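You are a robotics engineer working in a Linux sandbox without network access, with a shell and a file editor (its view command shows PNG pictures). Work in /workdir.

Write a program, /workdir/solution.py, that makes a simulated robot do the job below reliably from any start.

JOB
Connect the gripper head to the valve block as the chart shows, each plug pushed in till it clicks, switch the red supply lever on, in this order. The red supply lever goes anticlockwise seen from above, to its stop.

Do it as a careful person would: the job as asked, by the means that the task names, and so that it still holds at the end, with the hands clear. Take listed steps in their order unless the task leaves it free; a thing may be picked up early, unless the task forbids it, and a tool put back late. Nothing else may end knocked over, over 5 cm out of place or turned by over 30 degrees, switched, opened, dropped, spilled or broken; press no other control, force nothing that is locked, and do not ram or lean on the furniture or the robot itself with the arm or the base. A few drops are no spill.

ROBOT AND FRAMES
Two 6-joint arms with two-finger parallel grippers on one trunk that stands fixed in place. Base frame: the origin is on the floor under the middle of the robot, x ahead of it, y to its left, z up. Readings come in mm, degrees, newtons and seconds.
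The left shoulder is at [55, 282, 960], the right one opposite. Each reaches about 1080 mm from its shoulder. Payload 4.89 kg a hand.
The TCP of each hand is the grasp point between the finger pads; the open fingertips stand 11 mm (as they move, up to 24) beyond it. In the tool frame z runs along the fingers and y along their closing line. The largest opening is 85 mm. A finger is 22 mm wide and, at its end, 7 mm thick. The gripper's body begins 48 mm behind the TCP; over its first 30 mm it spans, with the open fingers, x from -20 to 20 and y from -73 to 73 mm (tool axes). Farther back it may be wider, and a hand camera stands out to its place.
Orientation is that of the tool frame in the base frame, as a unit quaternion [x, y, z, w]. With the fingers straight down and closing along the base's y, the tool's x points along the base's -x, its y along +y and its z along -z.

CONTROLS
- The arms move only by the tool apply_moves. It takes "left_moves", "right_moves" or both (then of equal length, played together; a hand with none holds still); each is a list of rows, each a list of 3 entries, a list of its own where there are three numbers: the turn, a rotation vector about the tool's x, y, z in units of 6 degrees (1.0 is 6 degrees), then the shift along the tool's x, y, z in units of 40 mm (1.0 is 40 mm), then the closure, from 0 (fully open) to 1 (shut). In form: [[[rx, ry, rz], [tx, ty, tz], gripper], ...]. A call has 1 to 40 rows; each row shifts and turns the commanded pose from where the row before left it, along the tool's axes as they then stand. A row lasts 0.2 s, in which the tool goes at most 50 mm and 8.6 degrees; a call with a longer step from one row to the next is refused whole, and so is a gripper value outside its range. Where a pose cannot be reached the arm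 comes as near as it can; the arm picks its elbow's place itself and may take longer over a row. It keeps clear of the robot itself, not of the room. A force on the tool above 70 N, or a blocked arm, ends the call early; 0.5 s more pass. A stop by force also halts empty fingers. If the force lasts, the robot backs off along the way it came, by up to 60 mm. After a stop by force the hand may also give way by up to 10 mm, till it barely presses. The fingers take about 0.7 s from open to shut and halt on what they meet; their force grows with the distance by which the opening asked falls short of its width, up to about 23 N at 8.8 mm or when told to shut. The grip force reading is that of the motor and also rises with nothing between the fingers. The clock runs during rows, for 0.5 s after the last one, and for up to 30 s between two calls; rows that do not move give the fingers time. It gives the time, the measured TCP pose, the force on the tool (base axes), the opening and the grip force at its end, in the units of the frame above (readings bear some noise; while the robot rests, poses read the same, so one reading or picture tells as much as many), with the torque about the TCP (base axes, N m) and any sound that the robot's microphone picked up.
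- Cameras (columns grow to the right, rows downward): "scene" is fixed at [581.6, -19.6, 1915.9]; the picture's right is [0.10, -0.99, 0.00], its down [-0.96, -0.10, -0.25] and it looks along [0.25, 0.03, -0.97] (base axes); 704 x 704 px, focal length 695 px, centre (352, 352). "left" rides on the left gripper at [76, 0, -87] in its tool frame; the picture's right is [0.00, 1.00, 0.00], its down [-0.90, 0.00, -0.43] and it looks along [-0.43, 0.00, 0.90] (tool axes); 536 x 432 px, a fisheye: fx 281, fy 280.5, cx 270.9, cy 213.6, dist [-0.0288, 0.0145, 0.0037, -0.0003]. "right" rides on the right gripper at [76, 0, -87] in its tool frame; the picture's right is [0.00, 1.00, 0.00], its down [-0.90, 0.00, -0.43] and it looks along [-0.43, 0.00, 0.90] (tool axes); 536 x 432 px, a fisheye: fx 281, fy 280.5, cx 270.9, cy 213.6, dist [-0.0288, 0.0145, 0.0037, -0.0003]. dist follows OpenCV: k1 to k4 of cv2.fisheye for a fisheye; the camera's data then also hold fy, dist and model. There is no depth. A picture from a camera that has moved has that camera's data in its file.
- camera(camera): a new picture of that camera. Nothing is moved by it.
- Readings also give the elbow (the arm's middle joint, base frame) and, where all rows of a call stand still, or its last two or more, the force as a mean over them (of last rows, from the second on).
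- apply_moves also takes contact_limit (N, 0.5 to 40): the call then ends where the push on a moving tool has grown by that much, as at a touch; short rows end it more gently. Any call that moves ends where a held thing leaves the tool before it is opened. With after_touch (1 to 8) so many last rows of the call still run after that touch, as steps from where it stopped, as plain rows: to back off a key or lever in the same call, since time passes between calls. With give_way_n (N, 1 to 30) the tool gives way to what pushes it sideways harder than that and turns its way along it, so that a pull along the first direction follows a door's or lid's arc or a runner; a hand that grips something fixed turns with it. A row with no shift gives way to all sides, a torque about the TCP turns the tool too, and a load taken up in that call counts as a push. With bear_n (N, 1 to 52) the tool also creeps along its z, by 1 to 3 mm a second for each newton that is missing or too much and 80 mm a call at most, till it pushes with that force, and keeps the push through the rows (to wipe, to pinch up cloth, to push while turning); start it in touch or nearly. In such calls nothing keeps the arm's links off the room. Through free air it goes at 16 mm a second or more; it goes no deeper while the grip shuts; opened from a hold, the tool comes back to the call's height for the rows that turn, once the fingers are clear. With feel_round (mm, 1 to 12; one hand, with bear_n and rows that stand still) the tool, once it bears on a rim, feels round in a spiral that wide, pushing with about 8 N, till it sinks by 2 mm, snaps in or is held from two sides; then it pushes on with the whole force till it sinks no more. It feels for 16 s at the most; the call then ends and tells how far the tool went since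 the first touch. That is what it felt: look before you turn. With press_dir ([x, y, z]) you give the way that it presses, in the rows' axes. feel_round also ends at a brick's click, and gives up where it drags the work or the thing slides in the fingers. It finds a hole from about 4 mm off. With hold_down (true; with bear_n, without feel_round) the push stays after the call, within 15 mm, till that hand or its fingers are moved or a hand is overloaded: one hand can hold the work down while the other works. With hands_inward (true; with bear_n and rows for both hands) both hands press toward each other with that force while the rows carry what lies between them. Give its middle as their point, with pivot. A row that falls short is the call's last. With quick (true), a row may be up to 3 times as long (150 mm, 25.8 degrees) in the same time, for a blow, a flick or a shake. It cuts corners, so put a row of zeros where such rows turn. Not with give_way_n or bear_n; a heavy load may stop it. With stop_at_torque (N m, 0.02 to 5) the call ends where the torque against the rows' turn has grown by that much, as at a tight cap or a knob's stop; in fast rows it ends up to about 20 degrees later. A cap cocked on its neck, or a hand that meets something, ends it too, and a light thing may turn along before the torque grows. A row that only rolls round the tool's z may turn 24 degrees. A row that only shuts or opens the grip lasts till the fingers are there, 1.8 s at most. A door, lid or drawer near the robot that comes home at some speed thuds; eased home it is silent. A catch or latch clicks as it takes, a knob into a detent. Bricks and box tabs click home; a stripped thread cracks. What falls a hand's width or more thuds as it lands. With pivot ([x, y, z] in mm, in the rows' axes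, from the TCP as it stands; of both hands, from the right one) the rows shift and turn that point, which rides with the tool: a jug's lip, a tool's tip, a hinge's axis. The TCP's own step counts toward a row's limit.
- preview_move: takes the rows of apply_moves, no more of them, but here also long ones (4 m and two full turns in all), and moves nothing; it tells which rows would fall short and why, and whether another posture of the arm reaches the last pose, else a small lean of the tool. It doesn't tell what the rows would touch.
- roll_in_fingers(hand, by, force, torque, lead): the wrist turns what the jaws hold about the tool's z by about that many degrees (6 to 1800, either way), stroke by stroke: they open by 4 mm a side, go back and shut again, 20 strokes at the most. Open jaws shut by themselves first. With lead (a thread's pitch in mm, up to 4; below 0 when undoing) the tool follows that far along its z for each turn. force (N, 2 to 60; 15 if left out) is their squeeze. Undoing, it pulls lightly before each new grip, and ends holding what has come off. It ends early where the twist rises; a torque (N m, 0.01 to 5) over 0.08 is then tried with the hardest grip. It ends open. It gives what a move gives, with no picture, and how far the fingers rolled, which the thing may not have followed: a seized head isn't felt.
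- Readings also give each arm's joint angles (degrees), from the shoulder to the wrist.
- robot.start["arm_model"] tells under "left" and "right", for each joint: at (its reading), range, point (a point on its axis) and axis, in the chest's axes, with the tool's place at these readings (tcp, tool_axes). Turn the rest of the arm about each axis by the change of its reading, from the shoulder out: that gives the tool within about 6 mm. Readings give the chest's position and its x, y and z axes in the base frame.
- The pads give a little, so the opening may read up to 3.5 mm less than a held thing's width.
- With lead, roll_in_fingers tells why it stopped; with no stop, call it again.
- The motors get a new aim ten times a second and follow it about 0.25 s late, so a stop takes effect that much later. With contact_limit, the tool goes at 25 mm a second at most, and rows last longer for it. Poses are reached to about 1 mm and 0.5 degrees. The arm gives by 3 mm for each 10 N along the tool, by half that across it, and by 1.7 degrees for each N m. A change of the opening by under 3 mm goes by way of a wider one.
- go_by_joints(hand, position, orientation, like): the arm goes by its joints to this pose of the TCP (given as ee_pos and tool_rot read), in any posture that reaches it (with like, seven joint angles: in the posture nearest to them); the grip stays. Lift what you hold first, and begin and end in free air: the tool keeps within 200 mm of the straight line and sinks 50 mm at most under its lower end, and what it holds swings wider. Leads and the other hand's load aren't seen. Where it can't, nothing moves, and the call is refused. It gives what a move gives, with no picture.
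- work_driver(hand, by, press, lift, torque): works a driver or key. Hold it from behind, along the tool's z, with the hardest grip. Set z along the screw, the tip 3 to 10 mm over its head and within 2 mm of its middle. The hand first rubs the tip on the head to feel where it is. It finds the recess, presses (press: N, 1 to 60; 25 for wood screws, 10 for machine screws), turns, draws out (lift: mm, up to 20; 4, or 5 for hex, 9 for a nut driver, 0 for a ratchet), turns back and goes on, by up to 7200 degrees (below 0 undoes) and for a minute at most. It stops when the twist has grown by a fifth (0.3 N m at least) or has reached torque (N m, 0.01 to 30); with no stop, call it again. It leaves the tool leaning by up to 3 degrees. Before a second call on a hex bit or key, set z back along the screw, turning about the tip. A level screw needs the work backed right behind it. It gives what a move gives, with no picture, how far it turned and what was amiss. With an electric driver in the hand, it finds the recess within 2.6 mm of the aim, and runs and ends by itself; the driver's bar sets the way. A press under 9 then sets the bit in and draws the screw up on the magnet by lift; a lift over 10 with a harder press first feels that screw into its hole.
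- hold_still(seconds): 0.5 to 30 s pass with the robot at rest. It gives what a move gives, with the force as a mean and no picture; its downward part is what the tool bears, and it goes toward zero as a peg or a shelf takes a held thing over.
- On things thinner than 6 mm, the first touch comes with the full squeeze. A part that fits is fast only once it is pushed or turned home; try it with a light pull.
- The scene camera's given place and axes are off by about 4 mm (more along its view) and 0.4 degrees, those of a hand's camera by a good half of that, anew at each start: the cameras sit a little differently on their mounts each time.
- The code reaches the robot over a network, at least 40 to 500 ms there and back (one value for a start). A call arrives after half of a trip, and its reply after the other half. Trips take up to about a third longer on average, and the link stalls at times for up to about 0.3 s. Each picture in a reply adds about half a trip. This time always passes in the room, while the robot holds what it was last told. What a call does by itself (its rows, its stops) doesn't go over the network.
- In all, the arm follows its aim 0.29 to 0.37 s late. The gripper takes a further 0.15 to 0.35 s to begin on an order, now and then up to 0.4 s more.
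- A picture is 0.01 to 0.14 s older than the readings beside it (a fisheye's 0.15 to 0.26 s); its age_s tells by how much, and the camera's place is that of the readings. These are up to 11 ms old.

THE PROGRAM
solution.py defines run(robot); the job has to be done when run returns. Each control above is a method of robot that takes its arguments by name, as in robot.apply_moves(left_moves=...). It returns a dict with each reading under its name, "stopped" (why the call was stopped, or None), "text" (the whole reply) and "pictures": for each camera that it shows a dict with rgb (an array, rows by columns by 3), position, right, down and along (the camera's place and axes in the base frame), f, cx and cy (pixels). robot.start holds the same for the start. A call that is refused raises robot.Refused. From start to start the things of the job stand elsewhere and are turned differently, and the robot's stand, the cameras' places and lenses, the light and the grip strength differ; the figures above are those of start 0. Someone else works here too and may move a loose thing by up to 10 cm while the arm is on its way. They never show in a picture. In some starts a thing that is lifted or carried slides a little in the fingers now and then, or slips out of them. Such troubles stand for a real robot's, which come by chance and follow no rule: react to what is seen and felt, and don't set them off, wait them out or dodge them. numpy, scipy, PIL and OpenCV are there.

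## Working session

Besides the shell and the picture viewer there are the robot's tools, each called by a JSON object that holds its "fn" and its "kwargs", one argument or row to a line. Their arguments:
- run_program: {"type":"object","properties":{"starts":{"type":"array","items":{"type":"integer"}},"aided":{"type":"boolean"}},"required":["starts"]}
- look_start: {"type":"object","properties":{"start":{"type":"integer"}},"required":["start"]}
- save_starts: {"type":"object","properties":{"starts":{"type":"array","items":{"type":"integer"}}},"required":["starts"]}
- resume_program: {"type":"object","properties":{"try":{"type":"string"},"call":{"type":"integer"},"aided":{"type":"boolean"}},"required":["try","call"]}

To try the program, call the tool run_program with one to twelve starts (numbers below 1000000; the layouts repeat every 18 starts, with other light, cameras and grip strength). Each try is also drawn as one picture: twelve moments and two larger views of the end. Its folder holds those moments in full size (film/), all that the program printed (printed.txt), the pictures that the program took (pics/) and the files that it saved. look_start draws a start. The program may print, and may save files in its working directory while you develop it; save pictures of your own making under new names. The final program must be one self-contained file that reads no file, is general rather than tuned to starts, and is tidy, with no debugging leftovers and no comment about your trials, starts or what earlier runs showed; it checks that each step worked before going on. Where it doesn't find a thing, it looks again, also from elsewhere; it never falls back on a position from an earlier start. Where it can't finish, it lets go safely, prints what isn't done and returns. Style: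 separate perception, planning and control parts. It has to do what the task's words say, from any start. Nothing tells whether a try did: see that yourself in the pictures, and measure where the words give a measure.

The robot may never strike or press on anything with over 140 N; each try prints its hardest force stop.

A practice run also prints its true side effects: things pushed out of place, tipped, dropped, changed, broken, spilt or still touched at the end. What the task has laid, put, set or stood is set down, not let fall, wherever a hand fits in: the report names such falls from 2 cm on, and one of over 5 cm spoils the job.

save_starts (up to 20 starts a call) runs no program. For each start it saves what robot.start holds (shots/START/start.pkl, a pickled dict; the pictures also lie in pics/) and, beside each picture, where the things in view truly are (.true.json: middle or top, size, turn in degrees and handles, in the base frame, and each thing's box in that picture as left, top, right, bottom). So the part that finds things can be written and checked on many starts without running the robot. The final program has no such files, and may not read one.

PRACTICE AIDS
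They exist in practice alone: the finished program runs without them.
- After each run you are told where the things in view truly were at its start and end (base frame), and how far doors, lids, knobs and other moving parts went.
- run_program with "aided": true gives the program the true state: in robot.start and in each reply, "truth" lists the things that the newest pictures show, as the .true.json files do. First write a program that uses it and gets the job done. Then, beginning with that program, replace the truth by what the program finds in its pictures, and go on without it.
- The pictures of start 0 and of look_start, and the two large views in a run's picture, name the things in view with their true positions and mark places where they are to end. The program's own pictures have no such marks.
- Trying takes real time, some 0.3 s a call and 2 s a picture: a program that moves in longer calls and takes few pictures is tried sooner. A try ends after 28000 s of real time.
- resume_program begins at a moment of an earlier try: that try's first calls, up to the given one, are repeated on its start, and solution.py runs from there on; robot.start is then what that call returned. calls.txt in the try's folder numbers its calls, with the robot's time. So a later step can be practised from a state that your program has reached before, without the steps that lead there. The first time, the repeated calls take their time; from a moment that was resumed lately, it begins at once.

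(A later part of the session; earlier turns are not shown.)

```bash
cd /workdir && cat src/10_geometry.py src/20_perception.py src/21_ports.py
```

```text
"""Hook a gripper head up to a valve block as the chart shows, then switch the supply on.

Lengths are in mm, angles in degrees, forces in N.  The "bench" frame has its origin on the
table top between the two blocks, in the plane of the port mouths; x points into the ports,
y to the left and z up.
"""
import copy
import itertools
from dataclasses import dataclass

import cv2
import numpy as np
from scipy import ndimage
from scipy.optimize import least_squares, linear_sum_assignment, minimize
from scipy.spatial.transform import Rotation

# ======================================================================================
# Shapes of the parts
# ======================================================================================

AIR, SENSOR = "air line", "sensor lead"
VALVE_PORTS, HEAD_PORTS = "123456", "ABCDEF"
BLOCK_PORTS = {"left": VALVE_PORTS, "right": HEAD_PORTS}
PORT_Y = dict(zip(VALVE_PORTS + HEAD_PORTS, np.r_[195:24:-34, -25:-196:-34].astype(float)))
PORT_KIND = dict(zip(VALVE_PORTS + HEAD_PORTS, ([AIR] * 4 + [SENSOR] * 2) * 2))
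PORT_Z = 45.0
BAR_Z = 86.0
LEVER_PIVOT = np.array([30.0, 52.0, 108.0])

# Boxes in the bench frame, as (low corner, high corner).
BLOCK_BOXES = [((-4, -219, 0), (104, 219, 5)), ((2, -213, 0), (34, 213, 87)),
               ((34, -205, 0), (90, 208, 94)), ((85, 40, 0), (112, 75, 70)),
               ((18, 5, 86), (42, 70, 117))]
CHART_BOXES = [((212, -228, 115), (300, 228, 400)), ((228, 170, 0), (280, 215, 120)),
               ((228, -215, 0), (280, -170, 120))]
FIXED_BOXES = BLOCK_BOXES + CHART_BOXES
WALL_BOX = ((340, -1500, -500), (500, 1500, 1500))
TABLE_LOW, TABLE_HIGH = np.array([-216.0, -447.0]), np.array([336.0, 440.0])
CHART_FOOT, CHART_LEAN = np.array([215.0, 0.0, 120.0]), 14.0

# Along a plug's axis, from its middle: strain relief, coloured body, collar, pin.
PLUG_TAIL, BODY_REAR, BODY_FRONT, COLLAR_FRONT, PLUG_TIP = -24.0, -14.0, 2.0, 11.0, 24.0
PLUG_RADIUS, RELIEF_RADIUS = 7.0, 3.2
PIN_RADIUS = {AIR: 2.9, SENSOR: 4.0}
SEATED_DEPTH = 12.0
LEAD_LENGTH = 410.0

FINGER_REACH, FINGER_HALF_WIDTH, FINGER_THICKNESS, FULL_OPENING = 24.0, 11.0, 7.0, 85.0
CAMERA_IN_TOOL = np.array([76.0, 0.0, -87.0])
CAMERA_AXES_IN_TOOL = np.array([[0.0, -0.903, -0.43], [1.0, 0.0, 0.0], [0.0, -0.43, 0.903]])
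UP = np.array([0.0, 0.0, 1.0])


# ======================================================================================
# Geometry
# ======================================================================================

def wrap(angle):
    return (angle + 180.0) % 360.0 - 180.0


def heading(yaw):
    return np.array([np.cos(np.radians(yaw)), np.sin(np.radians(yaw)), 0.0])


def bearing(vector):
    return np.degrees(np.arctan2(vector[1], vector[0]))


def turned(yaw):
    return np.column_stack([heading(yaw), heading(yaw + 90.0), UP])


def tool_axes(yaw, tilt):
    """Fingers down, swung forward by tilt; the camera looks along yaw."""
    c, s = np.cos(np.radians(tilt)), np.sin(np.radians(tilt))
    return turned(yaw) @ np.array([[-c, 0.0, s], [0.0, 1.0, 0.0], [-s, 0.0, -c]])


def grid(*axes):
    return np.stack(np.meshgrid(*axes, indexing="ij"), axis=-1).astype(float)


def box_distance(points, boxes):
    gaps = [np.maximum(np.maximum(np.subtract(low, points), points - np.array(high)), 0.0)
            for low, high in boxes]
    return np.min([np.linalg.norm(gap, axis=-1) for gap in gaps], axis=0)


def hidden_by(boxes, eye, points):
    """Whether the line from the eye to each point passes through one of the boxes."""
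    hidden = np.zeros(points.shape[:-1], bool)
    inverse = 1.0 / (points - eye + 1e-9)
    for low, high in boxes:
        a, b = (np.array(low) - eye) * inverse, (np.array(high) - eye) * inverse
        enter, leave = np.minimum(a, b).max(axis=-1), np.maximum(a, b).min(axis=-1)
        hidden |= (enter < leave) & (enter < 1.0) & (leave > 0.0)
    return hidden


def edge_distance(points):
    """How far bench points lie inside the table's edge."""
    return np.minimum(points[..., :2] - TABLE_LOW, TABLE_HIGH - points[..., :2]).min(axis=-1)


def side_of(point):
    return "left" if point[1] > 0 else "right"


def seated_tail(name):
    return np.array([PLUG_TAIL - SEATED_DEPTH, PORT_Y[name], PORT_Z])


def seated_boxes(names):
    return [(seated_tail(n) - [0, 9, 9], (0, PORT_Y[n] + 9, PORT_Z + 9)) for n in names]


@dataclass
class Bench:
    origin: np.ndarray
    yaw: float

    def world(self, points):
        return np.asarray(points, float) @ turned(self.yaw).T + self.origin

    def local(self, points):
        return (np.asarray(points, float) - self.origin) @ turned(self.yaw)

    def port(self, name):
        return self.world([0.0, PORT_Y[name], PORT_Z])

    @property
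    def table_z(self):
        return self.origin[2]


class View:
    """A picture with its camera model."""

    def __init__(self, picture):
        self.rgb = np.asarray(picture["rgb"])
        self.position = np.array(picture["position"], float)
        left, _, right = np.linalg.svd(np.array([picture[k] for k in ("right", "down", "along")], float).T)
        self.axes = left @ right
        self.focal = np.array([picture["f"], picture.get("fy", picture["f"])], float)
        self.centre = np.array([picture["cx"], picture["cy"]], float)
        self.fisheye = picture.get("model") == "fisheye"
        self.dist = np.array(picture.get("dist", np.zeros(4)), float)[:4]

    def remounted(self, error):
        """The same view, with the camera shifted and turned in its own axes."""
        view = copy.copy(self)
        view.position = self.position + self.axes @ error[:3]
        view.axes = self.axes @ Rotation.from_rotvec(error[3:], degrees=True).as_matrix()
        return view

    def _stretch(self, angle):
        return np.polyval(np.r_[self.dist[::-1], 1.0], angle * angle)

    def project(self, points):
        q = (np.asarray(points, float) - self.position) @ self.axes
        if self.fisheye:
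            radius = np.hypot(q[..., 0], q[..., 1]) + 1e-9
            angle = np.minimum(np.arctan2(radius, q[..., 2]), 1.5)
            scale = angle * self._stretch(angle) / radius
        else:
            scale = 1.0 / np.maximum(q[..., 2], 1e-3)
        return self.centre + self.focal * q[..., :2] * scale[..., None]

    def rays(self, pixels):
        xy = (np.asarray(pixels, float) - self.centre) / self.focal
        radius = np.linalg.norm(xy, axis=-1) + 1e-9
        angle = radius if self.fisheye else np.arctan(radius)
        for _ in range(6 if self.fisheye else 0):
            angle = radius / self._stretch(angle)
        local = np.concatenate([xy * (np.sin(angle) / radius)[..., None], np.cos(angle)[..., None]], axis=-1)
        return local @ self.axes.T

    def at_height(self, pixels, z):
        rays = self.rays(pixels)
        return self.position + rays * ((z - self.position[2]) / np.minimum(rays[..., 2], -1e-3))[..., None]

    def sample(self, image, points):
        """Values of an image of this view at a 2-D array of points in the room; 0 outside."""
        pixels = self.project(points).astype(np.float32)
        return cv2.remap(image, pixels[..., 0], pixels[..., 1], cv2.INTER_LINEAR)


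class Kinematics:
    """Reach of one arm, from the joint axes that the robot reports."""

    def __init__(self, start, side):
        model = start["arm_model"][side]
        points, axes = np.array(model["point"], float), np.array(model["axis"], float)
        chest = np.array(start["chest position"], float)
        tool_z = np.array(model["tool_axes"][2], float)
        wrist = points[5] + axes[5] * ((points[6] - points[5]) @ axes[5])
        in_plane = lambda a, b: np.linalg.norm(np.cross(points[a] - points[b], axes[1]))
        self.base = chest + points[0]
        self.offset = (wrist - points[0]) @ axes[1]
        self.upper_arm, self.forearm = in_plane(3, 1), in_plane(4, 3)
        self.wrist_link = np.linalg.norm(wrist - points[5])
        self.tool_length = (np.array(model["tcp"]) - wrist) @ tool_z

    def posture(self, position, yaw, tilt):
        """Length in hand before the elbow is straight, and the last joint's turn from its middle."""
        axes = tool_axes(yaw, tilt)
        wrist = position - self.tool_length * axes[:, 2] - self.base
        plane = bearing(wrist) - np.degrees(np.arcsin(np.clip(self.offset / np.hypot(*wrist[:2]), -1, 1)))
        link = np.cross(axes[:, 2], heading(plane + 90.0))
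        link /= np.linalg.norm(link)
        spare = self.upper_arm + self.forearm - np.linalg.norm(wrist - self.wrist_link * link - self.offset * heading(plane + 90.0))
        roll = np.degrees(np.arctan2(-link @ axes[:, 1], -link @ axes[:, 0]))
        return spare, (yaw - plane) + wrap(roll - (yaw - plane))

    def reaches(self, position, yaw, tilt, margin=8.0):
        spare, roll = self.posture(position, yaw, tilt)
        return spare > margin and abs(roll) < 170.0

    def nearest(self, position, yaw, tilt, margin=4.0):
        """The position, drawn in towards the shoulder as far as its reach needs."""
        position = np.array(position, float)
        for _ in range(8):
            spare = self.posture(position, yaw, tilt)[0]
            if spare >= margin:
                break
            position -= (margin + 0.5 - spare) * heading(bearing(position - self.base))
        return position


# ======================================================================================
# Perception
# ======================================================================================

def ramp(values, low, high):
    return np.clip((values - low) / (high - low), 0.0, 1.0).astype(np.float32)


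class Colours:
    """Soft masks of the job's colours in a view, free of the picture's colour cast."""

    TABLE_TINT = np.array([0.06, -0.11])

    def __init__(self, view):
        smooth = cv2.GaussianBlur(view.rgb.astype(np.float32), (0, 0), 0.6)
        log = np.log(smooth + 8.0)
        tint = np.stack([log[..., 0] - log[..., 1], log[..., 2] - log[..., 1]], axis=-1)
        self.light = log.mean(axis=-1)
        table = self.TABLE_TINT
        for reach in (0.16, 0.08):
            near = np.linalg.norm(tint - table, axis=-1) < reach
            if near.sum() > 500:
                bright = near & (self.light >= np.percentile(self.light[near], 70))
                table = np.median(tint[bright], axis=0)
        red, blue = np.moveaxis(tint - table, -1, 0).astype(np.float32)
        self.blueness = blue - red
        self.greenness = -red - np.maximum(blue + 0.2, 0.0)
        self.body = {AIR: ramp(blue + 0.5 * red, 0.2, 0.4) * ramp(-red, 0.0, 0.08), SENSOR: ramp(np.minimum(-red, -blue), 0.08, 0.25)}
        self.layers = np.dstack([self.light, red, blue])
        self.red = ramp(red, 0.35, 0.55) * ramp(blue, -0.4, -0.25)
        self.yellow = ramp(-blue, 0.25, 0.45) * ramp(red, -0.05, 0.05)


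def landmark_points():
    """Points on top of the fixture: yellow ones, red ones, and ones that are neither."""
    yellow = grid([9, 14, 20, 25, 30], np.linspace(-209, -11, 23), [BAR_Z]).reshape(-1, 3)
    red = grid([27, 30, 33], np.linspace(11, 63, 10), [115]).reshape(-1, 3)
    plain = np.vstack([grid([12, 20], np.linspace(80, 205, 12), [BAR_Z]).reshape(-1, 3),
                       grid([39], np.r_[-170:-49:10], [BAR_Z]).reshape(-1, 3),
                       grid([12, 20, 28], [-232, 10], [BAR_Z]).reshape(-1, 3),
                       grid([30], [-2, 2, 72, 76], [115]).reshape(-1, 3)])
    return yellow, red, plain


def bench_score(sights, bench):
    """How well the yellow bar and the red lever fit the (view, yellow, red) sights."""
    bar, lever, plain = (bench.world(points)[None] for points in landmark_points())
    scores = [view.sample(yellow, bar).mean() + 0.6 * view.sample(red, lever).mean()
              - 0.6 * np.maximum(view.sample(yellow, plain[:, :-4]), 0).mean()
              - 0.2 * view.sample(red, plain[:, -4:]).mean() for view, yellow, red in sights]
    return float(np.mean(scores))


def find_bench(views, guess=None):
    """Rough place of the two blocks, or None.  Views from several sides fix the height."""
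    colours = [Colours(view) for view in views]

    def sights(blur):
        return [(view, cv2.GaussianBlur(c.yellow, (0, 0), blur), cv2.GaussianBlur(c.red, (0, 0), blur))
                for view, c in zip(views, colours)]

    def posed(x):
        return Bench(np.array(x[:3]), x[3])

    coarse, fine = sights(2.0), sights(0.8)
    guesses = [(0.0, (*guess.origin, guess.yaw))] if guess else []
    for view, c in zip(views, [] if guess else colours):
        count, _, stats, centres = cv2.connectedComponentsWithStats((c.red > 0.5).astype(np.uint8))
        blobs = [k for k in np.argsort(-stats[:, cv2.CC_STAT_AREA]) if k and stats[k, cv2.CC_STAT_AREA] > 25]
        for k, z, yaw in itertools.product(blobs[:2], range(550, 951, 40), range(-80, 81, 5)):
            lever = view.at_height(centres[k], z + LEVER_PIVOT[2])
            x = np.r_[lever - turned(yaw) @ (LEVER_PIVOT - [0, 14, 0]), yaw]
            guesses.append((bench_score(coarse, posed(x)), tuple(x)))
    if not guesses:
        return None
    best = np.array(max(guesses)[1])
    along = (best[:3] - views[0].position) / np.linalg.norm(best[:3] - views[0].position)
    steps = np.array([[0, 0, 0, 0], [5, 0, 0, 0], [0, 5, 0, 0], [*(25 * along), 0], [0, 0, 0, 2]])
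    for stage in (coarse, fine):
        fit = minimize(lambda x: -bench_score(stage, posed(x)), best, method="Nelder-Mead",
                       options={"initial_simplex": best + steps, "xatol": 0.3, "fatol": 1e-3})
        best = fit.x
    return posed(best) if -fit.fun > 0.6 else None


def lever_angle(view, bench):
    """Where the red handle points, in the bench frame, or None where it isn't seen."""
    angles = np.arange(-130.0, 60.0)
    handle = grid(np.arange(16.0, 43.0, 2.0), [-4.0, 0.0, 4.0], [6.0]).reshape(-1, 3)
    points = np.array([LEVER_PIVOT + handle @ turned(angle).T for angle in angles])
    cover = view.sample(Colours(view).red, bench.world(points)).mean(axis=1)
    return angles[cover > 0.9 * cover.max()].mean() if cover.max() > 0.6 else None


def face_patch(view, image, bench, name, half, step=0.25):
    """The image around a port as seen from straight ahead, with the points that it shows."""
    span = np.arange(-half, half + step / 2, step)
    points = bench.world(grid([0.0], PORT_Y[name] + span, PORT_Z + span)[0])
    return view.sample(image, points), points


def find_holes(view, colours, bench, search, names=PORT_Y):
    """Pixels of the empty ports' holes, by port name."""
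    holes = {}
    for name in names:
        sight = bench.local(view.position) - [0.0, PORT_Y[name], PORT_Z]
        if -sight[0] < 0.66 * np.linalg.norm(sight):
            continue
        air = PORT_KIND[name] == AIR
        reach = 7.0 if search < 5 else 10.0
        span = np.arange(-reach, reach + 0.1, 0.25)
        radius = np.hypot(*np.meshgrid(span, span))
        ring = cv2.GaussianBlur(((radius > (3.8 if air else 4.6)) & (radius < 8.5)).astype(np.float32), (0, 0), 4)
        patch, points = face_patch(view, colours.blueness if air else colours.greenness, bench, name, reach + search)
        if air or search >= 5:
            patch = np.maximum(patch, 0.0)
        match = cv2.matchTemplate(patch, ring, cv2.TM_CCOEFF_NORMED, mask=(radius <= reach).astype(np.float32))
        match = np.nan_to_num(match, nan=0.0, posinf=0.0, neginf=0.0)
        row, column = np.unravel_index(match.argmax(), match.shape)
        inside = 0 < row < len(match) - 1 and 0 < column < len(match) - 1
        if inside and match[row, column] > 0.7 and patch.max() > (0.35 if air else 0.1):
            holes[name] = view.project(points[row + len(span) // 2, column + len(span) // 2])
    return holes


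def calibrate(bench, views):
    """Fits the bench and the hand cameras' mounts to the ports in (side, view) pairs.

    Returns the bench and the mount error for each side, or None where too few ports agree.
    """
    colours = [Colours(view) for _, view in views]
    x = np.r_[bench.origin, bench.yaw, np.zeros(12)]

    def unpack(x):
        return Bench(x[:3], x[3]), {"left": x[4:10], "right": x[10:16]}

    def misses(x, holes):
        bench, mounts = unpack(x)
        return np.vstack([view.remounted(mounts[side]).project([bench.port(n) for n in found]) - list(found.values())
                          for (side, view), found in zip(views, holes) if found])

    prior = 0.25 / np.tile([1.5, 1.5, 4.0, 0.25, 0.25, 0.25], 2)
    for search, scale in ((15.0, 2.0), (12.0, 1.5), (6.0, 0.7), (2.5, 0.3)):
        bench, mounts = unpack(x)
        holes = [find_holes(view.remounted(mounts[side]), c, bench, search) for (side, view), c in zip(views, colours)]
        if sum(len(found) for found in holes) < 8:
            return None
        x = least_squares(lambda x: np.r_[misses(x, holes).ravel(), prior * x[4:]], x, loss="soft_l1", f_scale=scale).x
    errors = np.linalg.norm(misses(x, holes), axis=1)
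    print("calibration", len(errors), [len(h) for h in holes], np.percentile(errors, [50, 90]).round(2), x.round(2))  #DBG
    return unpack(x) if np.sum(errors < 1.0) >= 4 * len(views) else None
```

```bash
cd /workdir && cat src/22_leads.py src/23_trace.py
```

```text
@dataclass(eq=False)
class Plug:
    """A plug lying on the table: its middle and heading in the bench frame."""
    kind: str
    centre: np.ndarray
    yaw: float
    misfit: float = 0.0
    since: int = 0
    seen: int = 0

    def along(self, offset):
        return self.centre + offset * heading(self.yaw)

    def distance(self, points):
        """How far points on the table are from the plug's axis."""
        local = (points - self.centre) @ turned(self.yaw)
        return np.hypot(local[:, 0] - np.clip(local[:, 0], BODY_REAR, PLUG_TIP - 3.0), local[:, 1])

    def matches(self, other):
        return self.kind == other.kind and np.linalg.norm(self.along(-6.0) - other.along(-6.0)) < 11.0


def clear_of_hand(view, points, opening):
    """Whether a hand camera sees these points past its own fingers."""
    rays = (points - view.position) @ view.axes @ CAMERA_AXES_IN_TOOL.T
    steps = (FINGER_HALF_WIDTH + 2.0 - CAMERA_IN_TOOL[0]) / np.minimum(rays[..., 0], -1e-6)
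    y, z = np.abs(steps * rays[..., 1]), CAMERA_IN_TOOL[2] + steps * rays[..., 2]
    tip = FINGER_REACH + 4.0 - 11.0 * (opening / FULL_OPENING) ** 2
    finger = (z < tip) & (y > 0.36 * opening) & (y < opening / 2 + 14.0 + 1.1 * np.maximum(tip - 20.0 - z, 0.0))
    return ~finger & (z > -35.0)


def plug_outline(points, eye, kind, blur):
    """Soft masks of a plug's coloured parts and of all of it, as seen from an eye at points in its own frame."""
    rays = points - eye
    lean, skew = rays[:, 0] / rays[:, 2], rays[:, 1] / rays[:, 2]
    along, across = eye[0] - eye[2] * lean, eye[1] - eye[2] * skew
    stretch = np.sqrt(1.0 + skew ** 2)
    miss = np.abs(across) / stretch
    nearest = along - lean * across * skew / stretch ** 2
    end_blur = blur * np.sqrt(1.0 + (lean / stretch) ** 2)

    def soft(inside):
        return 0.5 + 0.5 * np.tanh(inside)

    def cylinder(rear, front, radius):
        chord = lean * np.sqrt(np.maximum(radius ** 2 - miss ** 2, 0.0)) / stretch
        ends = soft((nearest + np.abs(chord) - rear) / end_blur) * soft((front - nearest + np.abs(chord)) / end_blur)
        return soft((radius - miss) / blur) * ends, soft((BODY_FRONT - nearest - chord) / end_blur)

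    barrel, on_body = cylinder(BODY_REAR, COLLAR_FRONT, PLUG_RADIUS)
    relief = cylinder(PLUG_TAIL, BODY_REAR, RELIEF_RADIUS)[0]
    pin = cylinder(COLLAR_FRONT, PLUG_TIP, PIN_RADIUS[kind])[0]
    coloured = np.maximum(barrel * on_body, relief * (1.0 - barrel * (1.0 - on_body)))
    return coloured, np.maximum(np.maximum(barrel, relief), pin)


def mismatch(seen, expected):
    return np.sum((seen - expected) ** 2) / (np.sum(seen ** 2) + np.sum(expected ** 2) + 1e-6)


class TopView:
    """A hand camera's picture laid out flat at one height, on a grid of bench points."""

    def __init__(self, view, bench, middle, half, step, opening=FULL_OPENING, boxes=FIXED_BOXES, z=PLUG_RADIUS):
        self.step, self.z = step, z
        self.corner = np.asarray(middle[:2], float) - half
        span = np.arange(0.0, 2 * half + step / 2, step)
        self.points = grid(self.corner[0] + span, self.corner[1] + span, [z])[:, :, 0]
        self.eye = bench.local(view.position)
        world = bench.world(self.points)
        colours = Colours(view)
        rows, columns = np.indices(colours.light.shape)
        lit = (np.hypot(columns - view.centre[0], rows - view.centre[1]) < 0.98 * view.focal[0]).astype(np.float32)
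        self.seen = (view.sample(lit, world) > 0.99) & clear_of_hand(view, world, opening) & ~hidden_by(boxes, self.eye, self.points)
        self.body = {kind: view.sample(mask, world) * self.seen for kind, mask in colours.body.items()}
        layers = view.sample(colours.layers, world)
        self.contrast = (layers - self._ground(layers)) * self.seen[..., None]
        self.thing = ramp(np.linalg.norm(self.contrast * [1.0, 1.5, 1.5], axis=-1), 0.07, 0.2)

    def _ground(self, layers):
        """The colours of the surface under the leads."""
        skip = max(int(round(3.0 / self.step)), 1)
        nearest = ndimage.distance_transform_edt(~self.seen[::skip, ::skip], return_distances=False, return_indices=True)
        coarse = np.clip((layers[::skip, ::skip][tuple(nearest)] - [3.0, 0, 0]) * 90 + [0, 128, 128], 0, 255)
        ground = (cv2.medianBlur(coarse.round().astype(np.uint8), 15).astype(np.float32) - [0, 128, 128]) / 90 + [3.0, 0, 0]
        return cv2.resize(ground.astype(np.float32), None, fx=skip, fy=skip)[:layers.shape[0], :layers.shape[1]]

    def at(self, image, points):
        cells = np.moveaxis((np.asarray(points)[..., :2] - self.corner) / self.step, -1, 0)
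        return ndimage.map_coordinates(image.astype(np.float32, copy=False), cells, order=1)

    def apparent(self, point):
        """Where a point at another height shows in this view."""
        return self.eye + (point - self.eye) * (self.z - self.eye[2]) / (point[2] - self.eye[2])

    def _fit(self, kind, spot, guesses):
        """The plugs round a spot, fitted from the best of some guesses.  A guess gives (x, y, yaw) for each plug."""
        near = self.seen & (np.linalg.norm(self.points - spot, axis=-1) < 36.0)
        points, body, thing = self.points[near], self.body[kind][near], self.thing[near]
        blur = 0.6 + np.linalg.norm(spot - self.eye) / 350.0

        def posed(x):
            return [Plug(kind, np.r_[pose[:2], self.z], wrap(pose[2])) for pose in np.reshape(x, (-1, 3))]

        def outline(x):
            return np.max([plug_outline((points - plug.centre) @ turned(plug.yaw), (self.eye - plug.centre) @ turned(plug.yaw), kind, blur)
                           for plug in posed(x)], axis=0)

        def misses(x):
            coloured, whole = outline(x)
            return np.r_[body - coloured, 0.7 * whole * (1.0 - thing), 0.25 * (1.0 - whole) * thing]

        starts = []
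        for x in sorted(guesses, key=lambda x: np.sum(misses(x) ** 2)):
            if len(starts) < 2 * len(x) // 3 and all(np.abs(wrap(x - other)[2::3]).max() > 100.0 for other in starts):
                starts.append(x)
        fit = min((least_squares(misses, x, x_scale=np.resize([1, 1, 4], len(x)), max_nfev=12) for x in starts), key=lambda f: f.cost)
        plugs, coloured = posed(fit.x), outline(fit.x)[0]
        body = body * np.any([np.linalg.norm(points - plug.along(-4.0), axis=1) < 19.0 for plug in plugs], axis=0)
        for plug in plugs:
            plug.misfit = mismatch(body, coloured) if np.sum(coloured) * self.step ** 2 > 150.0 * len(plugs) else 1.0
        return plugs

    def _guess(self, spot, yaw):
        lean = (spot - self.eye) / (spot - self.eye)[2]
        return np.r_[spot[:2] + (6.0 + 2.0 * lean @ heading(yaw)) * heading(yaw)[:2], yaw]

    def fit_plug(self, kind, spot, yaws=range(0, 360, 20)):
        """The plug whose coloured body shows at this spot."""
        return self._fit(kind, spot, [self._guess(spot, yaw) for yaw in yaws])[0]

    def fit_pair(self, kind, spot):
        """Two plugs whose bodies touch near this spot; none where too little of their colour shows."""
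        body = self.body[kind] * (np.linalg.norm(self.points - spot, axis=-1) < 30.0)
        if body.sum() * self.step ** 2 < 460.0:
            return []
        spot = np.average(self.points, axis=(0, 1), weights=np.dstack([body] * 3))
        offsets = [(7.5 * heading(yaw + 90.0) + stagger * heading(yaw), yaw) for yaw in range(0, 360, 24) for stagger in (-6.0, 0.0, 6.0)]
        return self._fit(kind, spot, [np.r_[self._guess(spot + offset, yaw), self._guess(spot - offset, yaw + turn)]
                                      for offset, yaw in offsets for turn in (0.0, 180.0)])

    def plugs(self):
        found = []
        for kind in (AIR, SENSOR):
            blob = cv2.GaussianBlur(self.body[kind], (0, 0), 3.5 / self.step)
            peaks = (blob > 0.55) & (blob == ndimage.maximum_filter(blob, int(13 / self.step)))
            for spot in self.points[peaks & (edge_distance(self.points) > -60.0)]:
                plug = self.fit_plug(kind, spot)
                pair = self.fit_pair(kind, spot) if plug.misfit > 0.05 else []
                found += pair if pair and pair[0].misfit < min(0.65 * plug.misfit, 0.1) else [plug]
        found.sort(key=lambda plug: plug.misfit)
        return [plug for k, plug in enumerate(found) if plug.misfit < 0.2 and not any(plug.matches(p) for p in found[:k])]


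class Table:
    """What is known to lie on the table, pieced together from top views."""

    STEP = 2.0

    def __init__(self):
        self.corner = TABLE_LOW - 60.0
        self.points = grid(*(np.arange(low - 60.0, high + 60.0, self.STEP) for low, high in zip(TABLE_LOW, TABLE_HIGH)), [PLUG_RADIUS])[:, :, 0]
        self.clutter = np.full(self.points.shape[:2], 0.06, np.float32)
        self.plugs = []
        self.clock = self.disturbed = 0

    def disturb(self):
        self.disturbed = self.clock

    def fresh(self):
        """The plugs that were seen since a lead was last moved."""
        return [plug for plug in self.plugs if plug.seen > self.disturbed]

    def update(self, top):
        """Takes in a view.  A plug keeps the time since which it has lain as it does."""
        self.clock += 1
        margin = ndimage.distance_transform_edt(np.pad(top.seen, 1))[1:-1, 1:-1] * top.step
        margin *= np.linalg.norm(top.points - top.eye, axis=-1) < 1.6 * top.eye[2]
        shown = top.at(margin, self.points) > 3.0
        self.clutter[shown] = top.at(top.thing, self.points[shown]) * (edge_distance(self.points[shown]) > 6.0)
        found = [plug for plug in top.plugs() if top.at(margin, [plug.along(-6.0)])[0] > 3.0]
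        for plug in found:
            plug.since = min((old.since for old in self.plugs if old.matches(plug)), default=self.clock)
            plug.seen = self.clock
        self.plugs = found + [old for old in self.plugs if top.at(margin, [old.centre])[0] < 15.0
                              and not any(old.matches(plug) for plug in found)]
        return found

    def take_off(self, plug):
        """Forgets a plug that has been picked up, and its lead's place beside the blocks where it lay apart from others."""
        patches = ndimage.label(ndimage.binary_dilation(self.clutter > 0.4, iterations=3))[0]
        self.plugs = [other for other in self.plugs if not other.matches(plug)]
        own, *others = (patches[tuple(np.round((p.centre[:2] - self.corner) / self.STEP).astype(int))] for p in (plug, *self.plugs))
        if own and others.count(own) < 2:
            self.clutter[(patches == own) & (np.abs(self.points[..., 1]) > 225.0)] = 0.0

    def clutter_at(self, points, blur=0.0):
        clutter = cv2.GaussianBlur(self.clutter, (0, 0), blur / self.STEP) if blur else self.clutter
        cells = np.moveaxis((points[..., :2] - self.corner) / self.STEP, -1, 0)
        return ndimage.map_coordinates(clutter, cells, order=1)

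    def crowding(self, plug):
        """How much of the ground beside and ahead of a plug's pin is taken up by other things."""
        around = grid(np.arange(12.0, 47.0, 2.0), np.arange(-20.0, 21.0, 2.0), [0.0]).reshape(-1, 3)
        around = around[(around[:, 0] > PLUG_TIP + 8.0) | (np.abs(around[:, 1]) > 11.0)]
        return self.clutter_at(plug.centre + around @ turned(plug.yaw).T).mean()


@dataclass
class Seat:
    """How a plug sits in the fingers, against how it was expected to."""
    shift: np.ndarray
    pitch: float
    doubt: float


def seat_in_hand(view, kind, middle, axes, with_pin):
    """Fits the held plug about its expected middle and axes, or gives None.

    The coloured body gives the shift.  The pitch needs the pin, with the table or air lines behind it.
    """
    colours = Colours(view)
    eye = (view.position - middle) @ axes
    onward = np.array([eye[2], 0.0, -eye[0]]) / np.hypot(eye[0], eye[2])
    tip = PLUG_TIP * onward[0] + 3.0
    ahead, across = grid(np.arange(-27.0, tip + 11.0, 0.5), np.arange(-8.5, 8.6, 0.5)).reshape(-1, 2).T
    points = np.outer(ahead, onward) + np.outer(across, [0.0, 1.0, 0.0])

    def sample(image):
        return view.sample(image, (points @ axes.T + middle)[None])[0]

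    body, layers = sample(colours.body[kind]) * (ahead < 12.0), sample(colours.layers)

    def outline(pose):
        shift, turn = np.r_[pose[:2], 0.0], Rotation.from_euler("y", -pose[2], degrees=True).as_matrix()
        return plug_outline((points - shift) @ turn, (eye - shift) @ turn, kind, 0.7)

    def best(misses, guesses):
        return min((least_squares(misses, guess, x_scale=[1, 1, 3], max_nfev=15) for guess in guesses), key=lambda fit: fit.cost).x

    pose = best(lambda pose: np.r_[body - outline(pose)[0], 0.5 * pose[0], pose[1], 10.0 * pose[2]], [np.zeros(3)])
    doubt = 0.0
    if with_pin:
        gap = (np.abs(across - pose[1]) < 5.0) & (ahead > 0.0)
        blue = ramp(colours.blueness, 0.4, 0.6)
        line, halo = (sample(mask) * (ahead > pose[0] + 10.0) for mask in (blue, cv2.dilate(blue, np.ones((5, 5)))))
        bare = gap & (ahead > tip) & (halo < 0.1)
        ground = np.median(layers[bare & (layers[:, 0] >= np.median(layers[bare, 0]))], axis=0) if bare.any() else np.zeros(3)
        thing = ramp(np.linalg.norm((layers - ground) * [1.0, 1.5, 1.5], axis=-1), 0.1, 0.27) * (1.0 - line)
        weight = (1.0 - halo + line)[gap]

        def misses(pose):
            coloured, whole = outline(pose)
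            return np.r_[body - coloured, 1.5 * weight * (thing - whole)[gap], 0.5 * pose[0], 0.1 * pose[2]]

        pose = best(misses, [pose + [0.0, 0.0, pitch] for pitch in (-8.0, 8.0)])
        doubt = np.mean((weight * (thing - outline(pose)[1])[gap]) ** 2)
    if mismatch(body, outline(pose)[0]) > 0.3:
        return None
    return Seat(np.r_[pose[:2], 0.0], pose[2], doubt)


def trace(top, plug, ends=(), length=LEAD_LENGTH + 30.0):
    """Follows a plug's cable by a beam search over smooth curves.

    Returns the likeliest course as far as it is in plain sight and, for each (point, yaw)
    in ends, how well the cable can be followed into it, from 0 to 1.
    """
    light, red, blue = np.moveaxis(top.contrast, -1, 0)
    signal = (blue - red) / 0.22 if plug.kind == AIR else -light / 0.1 - np.maximum(blue - red - 0.15, 0.0) / 0.1
    signal, seen = signal.astype(np.float32), top.seen.astype(np.float32)
    stride, bends = 4.0, np.array([-17.0, -9.0, -3.5, 0.0, 3.5, 9.0, 17.0])
    beams = np.array([[*(plug.along(PLUG_TAIL) + side * heading(plug.yaw + 90.0))[:2], plug.yaw + 180.0, 0.0]
                      for side in (-1.5, 0.0, 1.5)])
    courses = beams[:, None, :2]
    quality = np.zeros(len(ends))
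    for count in range(1, int(length / stride)):
        parents = np.repeat(np.arange(len(beams)), len(bends))
        bend = np.tile(bends, len(beams))
        yaw = beams[parents, 2] + bend
        ahead = np.column_stack([np.cos(np.radians(yaw)), np.sin(np.radians(yaw))])
        spots, across = beams[parents, :2] + stride * ahead, ahead[:, ::-1] * [-4.5, 4.5]
        middle = top.at(signal, spots)
        flank = np.maximum(np.minimum(top.at(signal, spots + across), top.at(signal, spots - across)), 0.0)
        reward = np.where(top.at(seen, spots) > 0.9, np.clip(middle - 0.7 * flank, 0.0, 1.0), 0.35)
        scores = beams[parents, 3] + reward - (bend / 22.0) ** 2
        order = np.argsort(-scores)
        cells = np.round(np.column_stack([spots / 2.0, yaw / 12.0])[order]).astype(np.int64) @ [1 << 32, 1 << 16, 1]
        keep = order[np.sort(np.unique(cells, return_index=True)[1])[:500]]
        beams = np.column_stack([spots, yaw, scores])[keep]
        courses = np.concatenate([courses[parents[keep]], beams[:, None, :2]], axis=1)
        for k, (point, end_yaw) in enumerate(ends if count * stride > 0.55 * LEAD_LENGTH else ()):
            there = (np.linalg.norm(beams[:, :2] - point[:2], axis=1) < 6.0) & (np.abs(wrap(beams[:, 2] - end_yaw)) < 40.0)
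            if there.any():
                quality[k] = max(quality[k], beams[there, 3].max() / count)
    lost = ndimage.binary_erosion(top.at(signal, courses[0]) < 0.3, np.ones(5))
    return courses[0][:np.argmax(np.r_[lost, True])], quality


def glyph_of(ink):
    """A character's ink, cut out and brought to a standard size."""
    labels = ndimage.label(ink > 0.5)[0]
    inner = labels[len(labels) // 4:-len(labels) // 4]
    if not inner.any():
        return np.zeros(16 * 16)
    stroke = labels == np.bincount(inner[inner > 0]).argmax()
    rows, columns = np.nonzero(stroke)
    ink = ink * ndimage.binary_dilation(stroke, iterations=3)
    height, middle = np.ptp(rows) + 1.0, (columns.min() + columns.max()) / 2.0
    width = max(np.ptp(columns) + 1.0, 0.6 * height)
    cut = cv2.getRectSubPix(ink.astype(np.float32), (int(width * 1.2), int(height * 1.2)), (middle, (rows.min() + rows.max()) / 2.0))
    glyph = cv2.GaussianBlur(cv2.resize(cut, (16, 16), interpolation=cv2.INTER_AREA), (0, 0), 0.7).ravel()
    return (glyph - glyph.mean()) / (np.linalg.norm(glyph - glyph.mean()) + 1e-9)


def read_column(cells, kinds, names):
    """The names on a column of tiles, or None where they are in doubt."""
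    def sample(name):
        font = cv2.FONT_HERSHEY_COMPLEX if name == "1" else cv2.FONT_HERSHEY_SIMPLEX
        return glyph_of(cv2.putText(np.zeros((96, 96), np.uint8), name, (18, 72), font, 2.2, 255, 8, cv2.LINE_AA) / 255.0)

    samples = np.array([sample(name) for name in names])
    glyphs = np.array([glyph_of(ramp(cell, np.percentile(cell, 15), np.percentile(cell, 97))) for cell in cells])
    likeness = glyphs @ samples.T - [[kind != PORT_KIND[name] for name in names] for kind in kinds]
    rows, columns = linear_sum_assignment(-likeness)
    log(likeness[rows, columns].round(2), min(likeness[a, columns[a]] + likeness[b, columns[b]] - likeness[a, columns[b]] - likeness[b, columns[a]] for a, b in itertools.combinations(rows, 2)))  #DBG
    return [names[k] for k in columns] if likeness[rows, columns].min() > 0.55 else None


def read_chart(view, bench):
    """The chart's (valve port, head port) pairs, or None where it can't be read in this view."""
    down, right = grid(np.arange(260.0, -20.0, -0.5), np.arange(260.0, -260.0, -0.5)).transpose(2, 0, 1)
    slope = np.array([np.sin(np.radians(CHART_LEAN)), 0.0, np.cos(np.radians(CHART_LEAN))])
    points = bench.world(CHART_FOOT + down[..., None] * slope + right[..., None] * [0.0, 1.0, 0.0])
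    light, red, blue = np.moveaxis(view.sample(Colours(view).layers, points), -1, 0)
    paper_red, paper_blue = np.median(red[140:420, 400:640]), np.median(blue[140:420, 400:640])
    coloured = (red < paper_red - 0.16) & (light > 0)
    boxes = []
    for (across,) in ndimage.find_objects(ndimage.label(ndimage.grey_closing(coloured.mean(axis=0), 61) > 0.35)[0]):
        filled = ndimage.label(ndimage.binary_closing(coloured[:, across].mean(axis=1) > 0.3, iterations=14))[0]
        if 50 < across.stop - across.start < 130 and filled.any():
            rows = np.flatnonzero(filled == np.bincount(filled[filled > 0]).argmax())
            boxes.append((across.start, rows[0], across.stop - across.start, len(rows)))
    if len(boxes) != 2 or abs(boxes[0][3] - boxes[1][3]) > 25 or boxes[0][3] < 200:
        return None
    columns, middles = [], []
    for (left, top, width, height), names in zip(boxes, (VALVE_PORTS, HEAD_PORTS)):
        pitch = height / len(names)
        cuts = [np.s_[int(top + (k + 0.08) * pitch):int(top + (k + 0.92) * pitch), left + width // 6:left + width - width // 6]
                for k in range(len(names))]
        kinds = [AIR if np.percentile(blue[cut], 70) > paper_blue + 0.12 else SENSOR for cut in cuts]
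        columns.append(read_column([np.exp(light[cut]) for cut in cuts], kinds, names))
        middles.append(top + (np.arange(len(names)) + 0.5) * pitch)
    if None in columns:
        return None
    across = np.linspace(boxes[0][0] + boxes[0][2], boxes[1][0], 60)
    darkest = ndimage.minimum_filter1d(light, 13, axis=0)
    lines = [[ndimage.map_coordinates(darkest, [np.linspace(a, b, 60), across], order=1).mean() for b in middles[1]] for a in middles[0]]
    pairs = [(columns[0][a], columns[1][b]) for a, b in zip(*linear_sum_assignment(lines))]
    return pairs if all(PORT_KIND[a] == PORT_KIND[b] for a, b in pairs) else None
```

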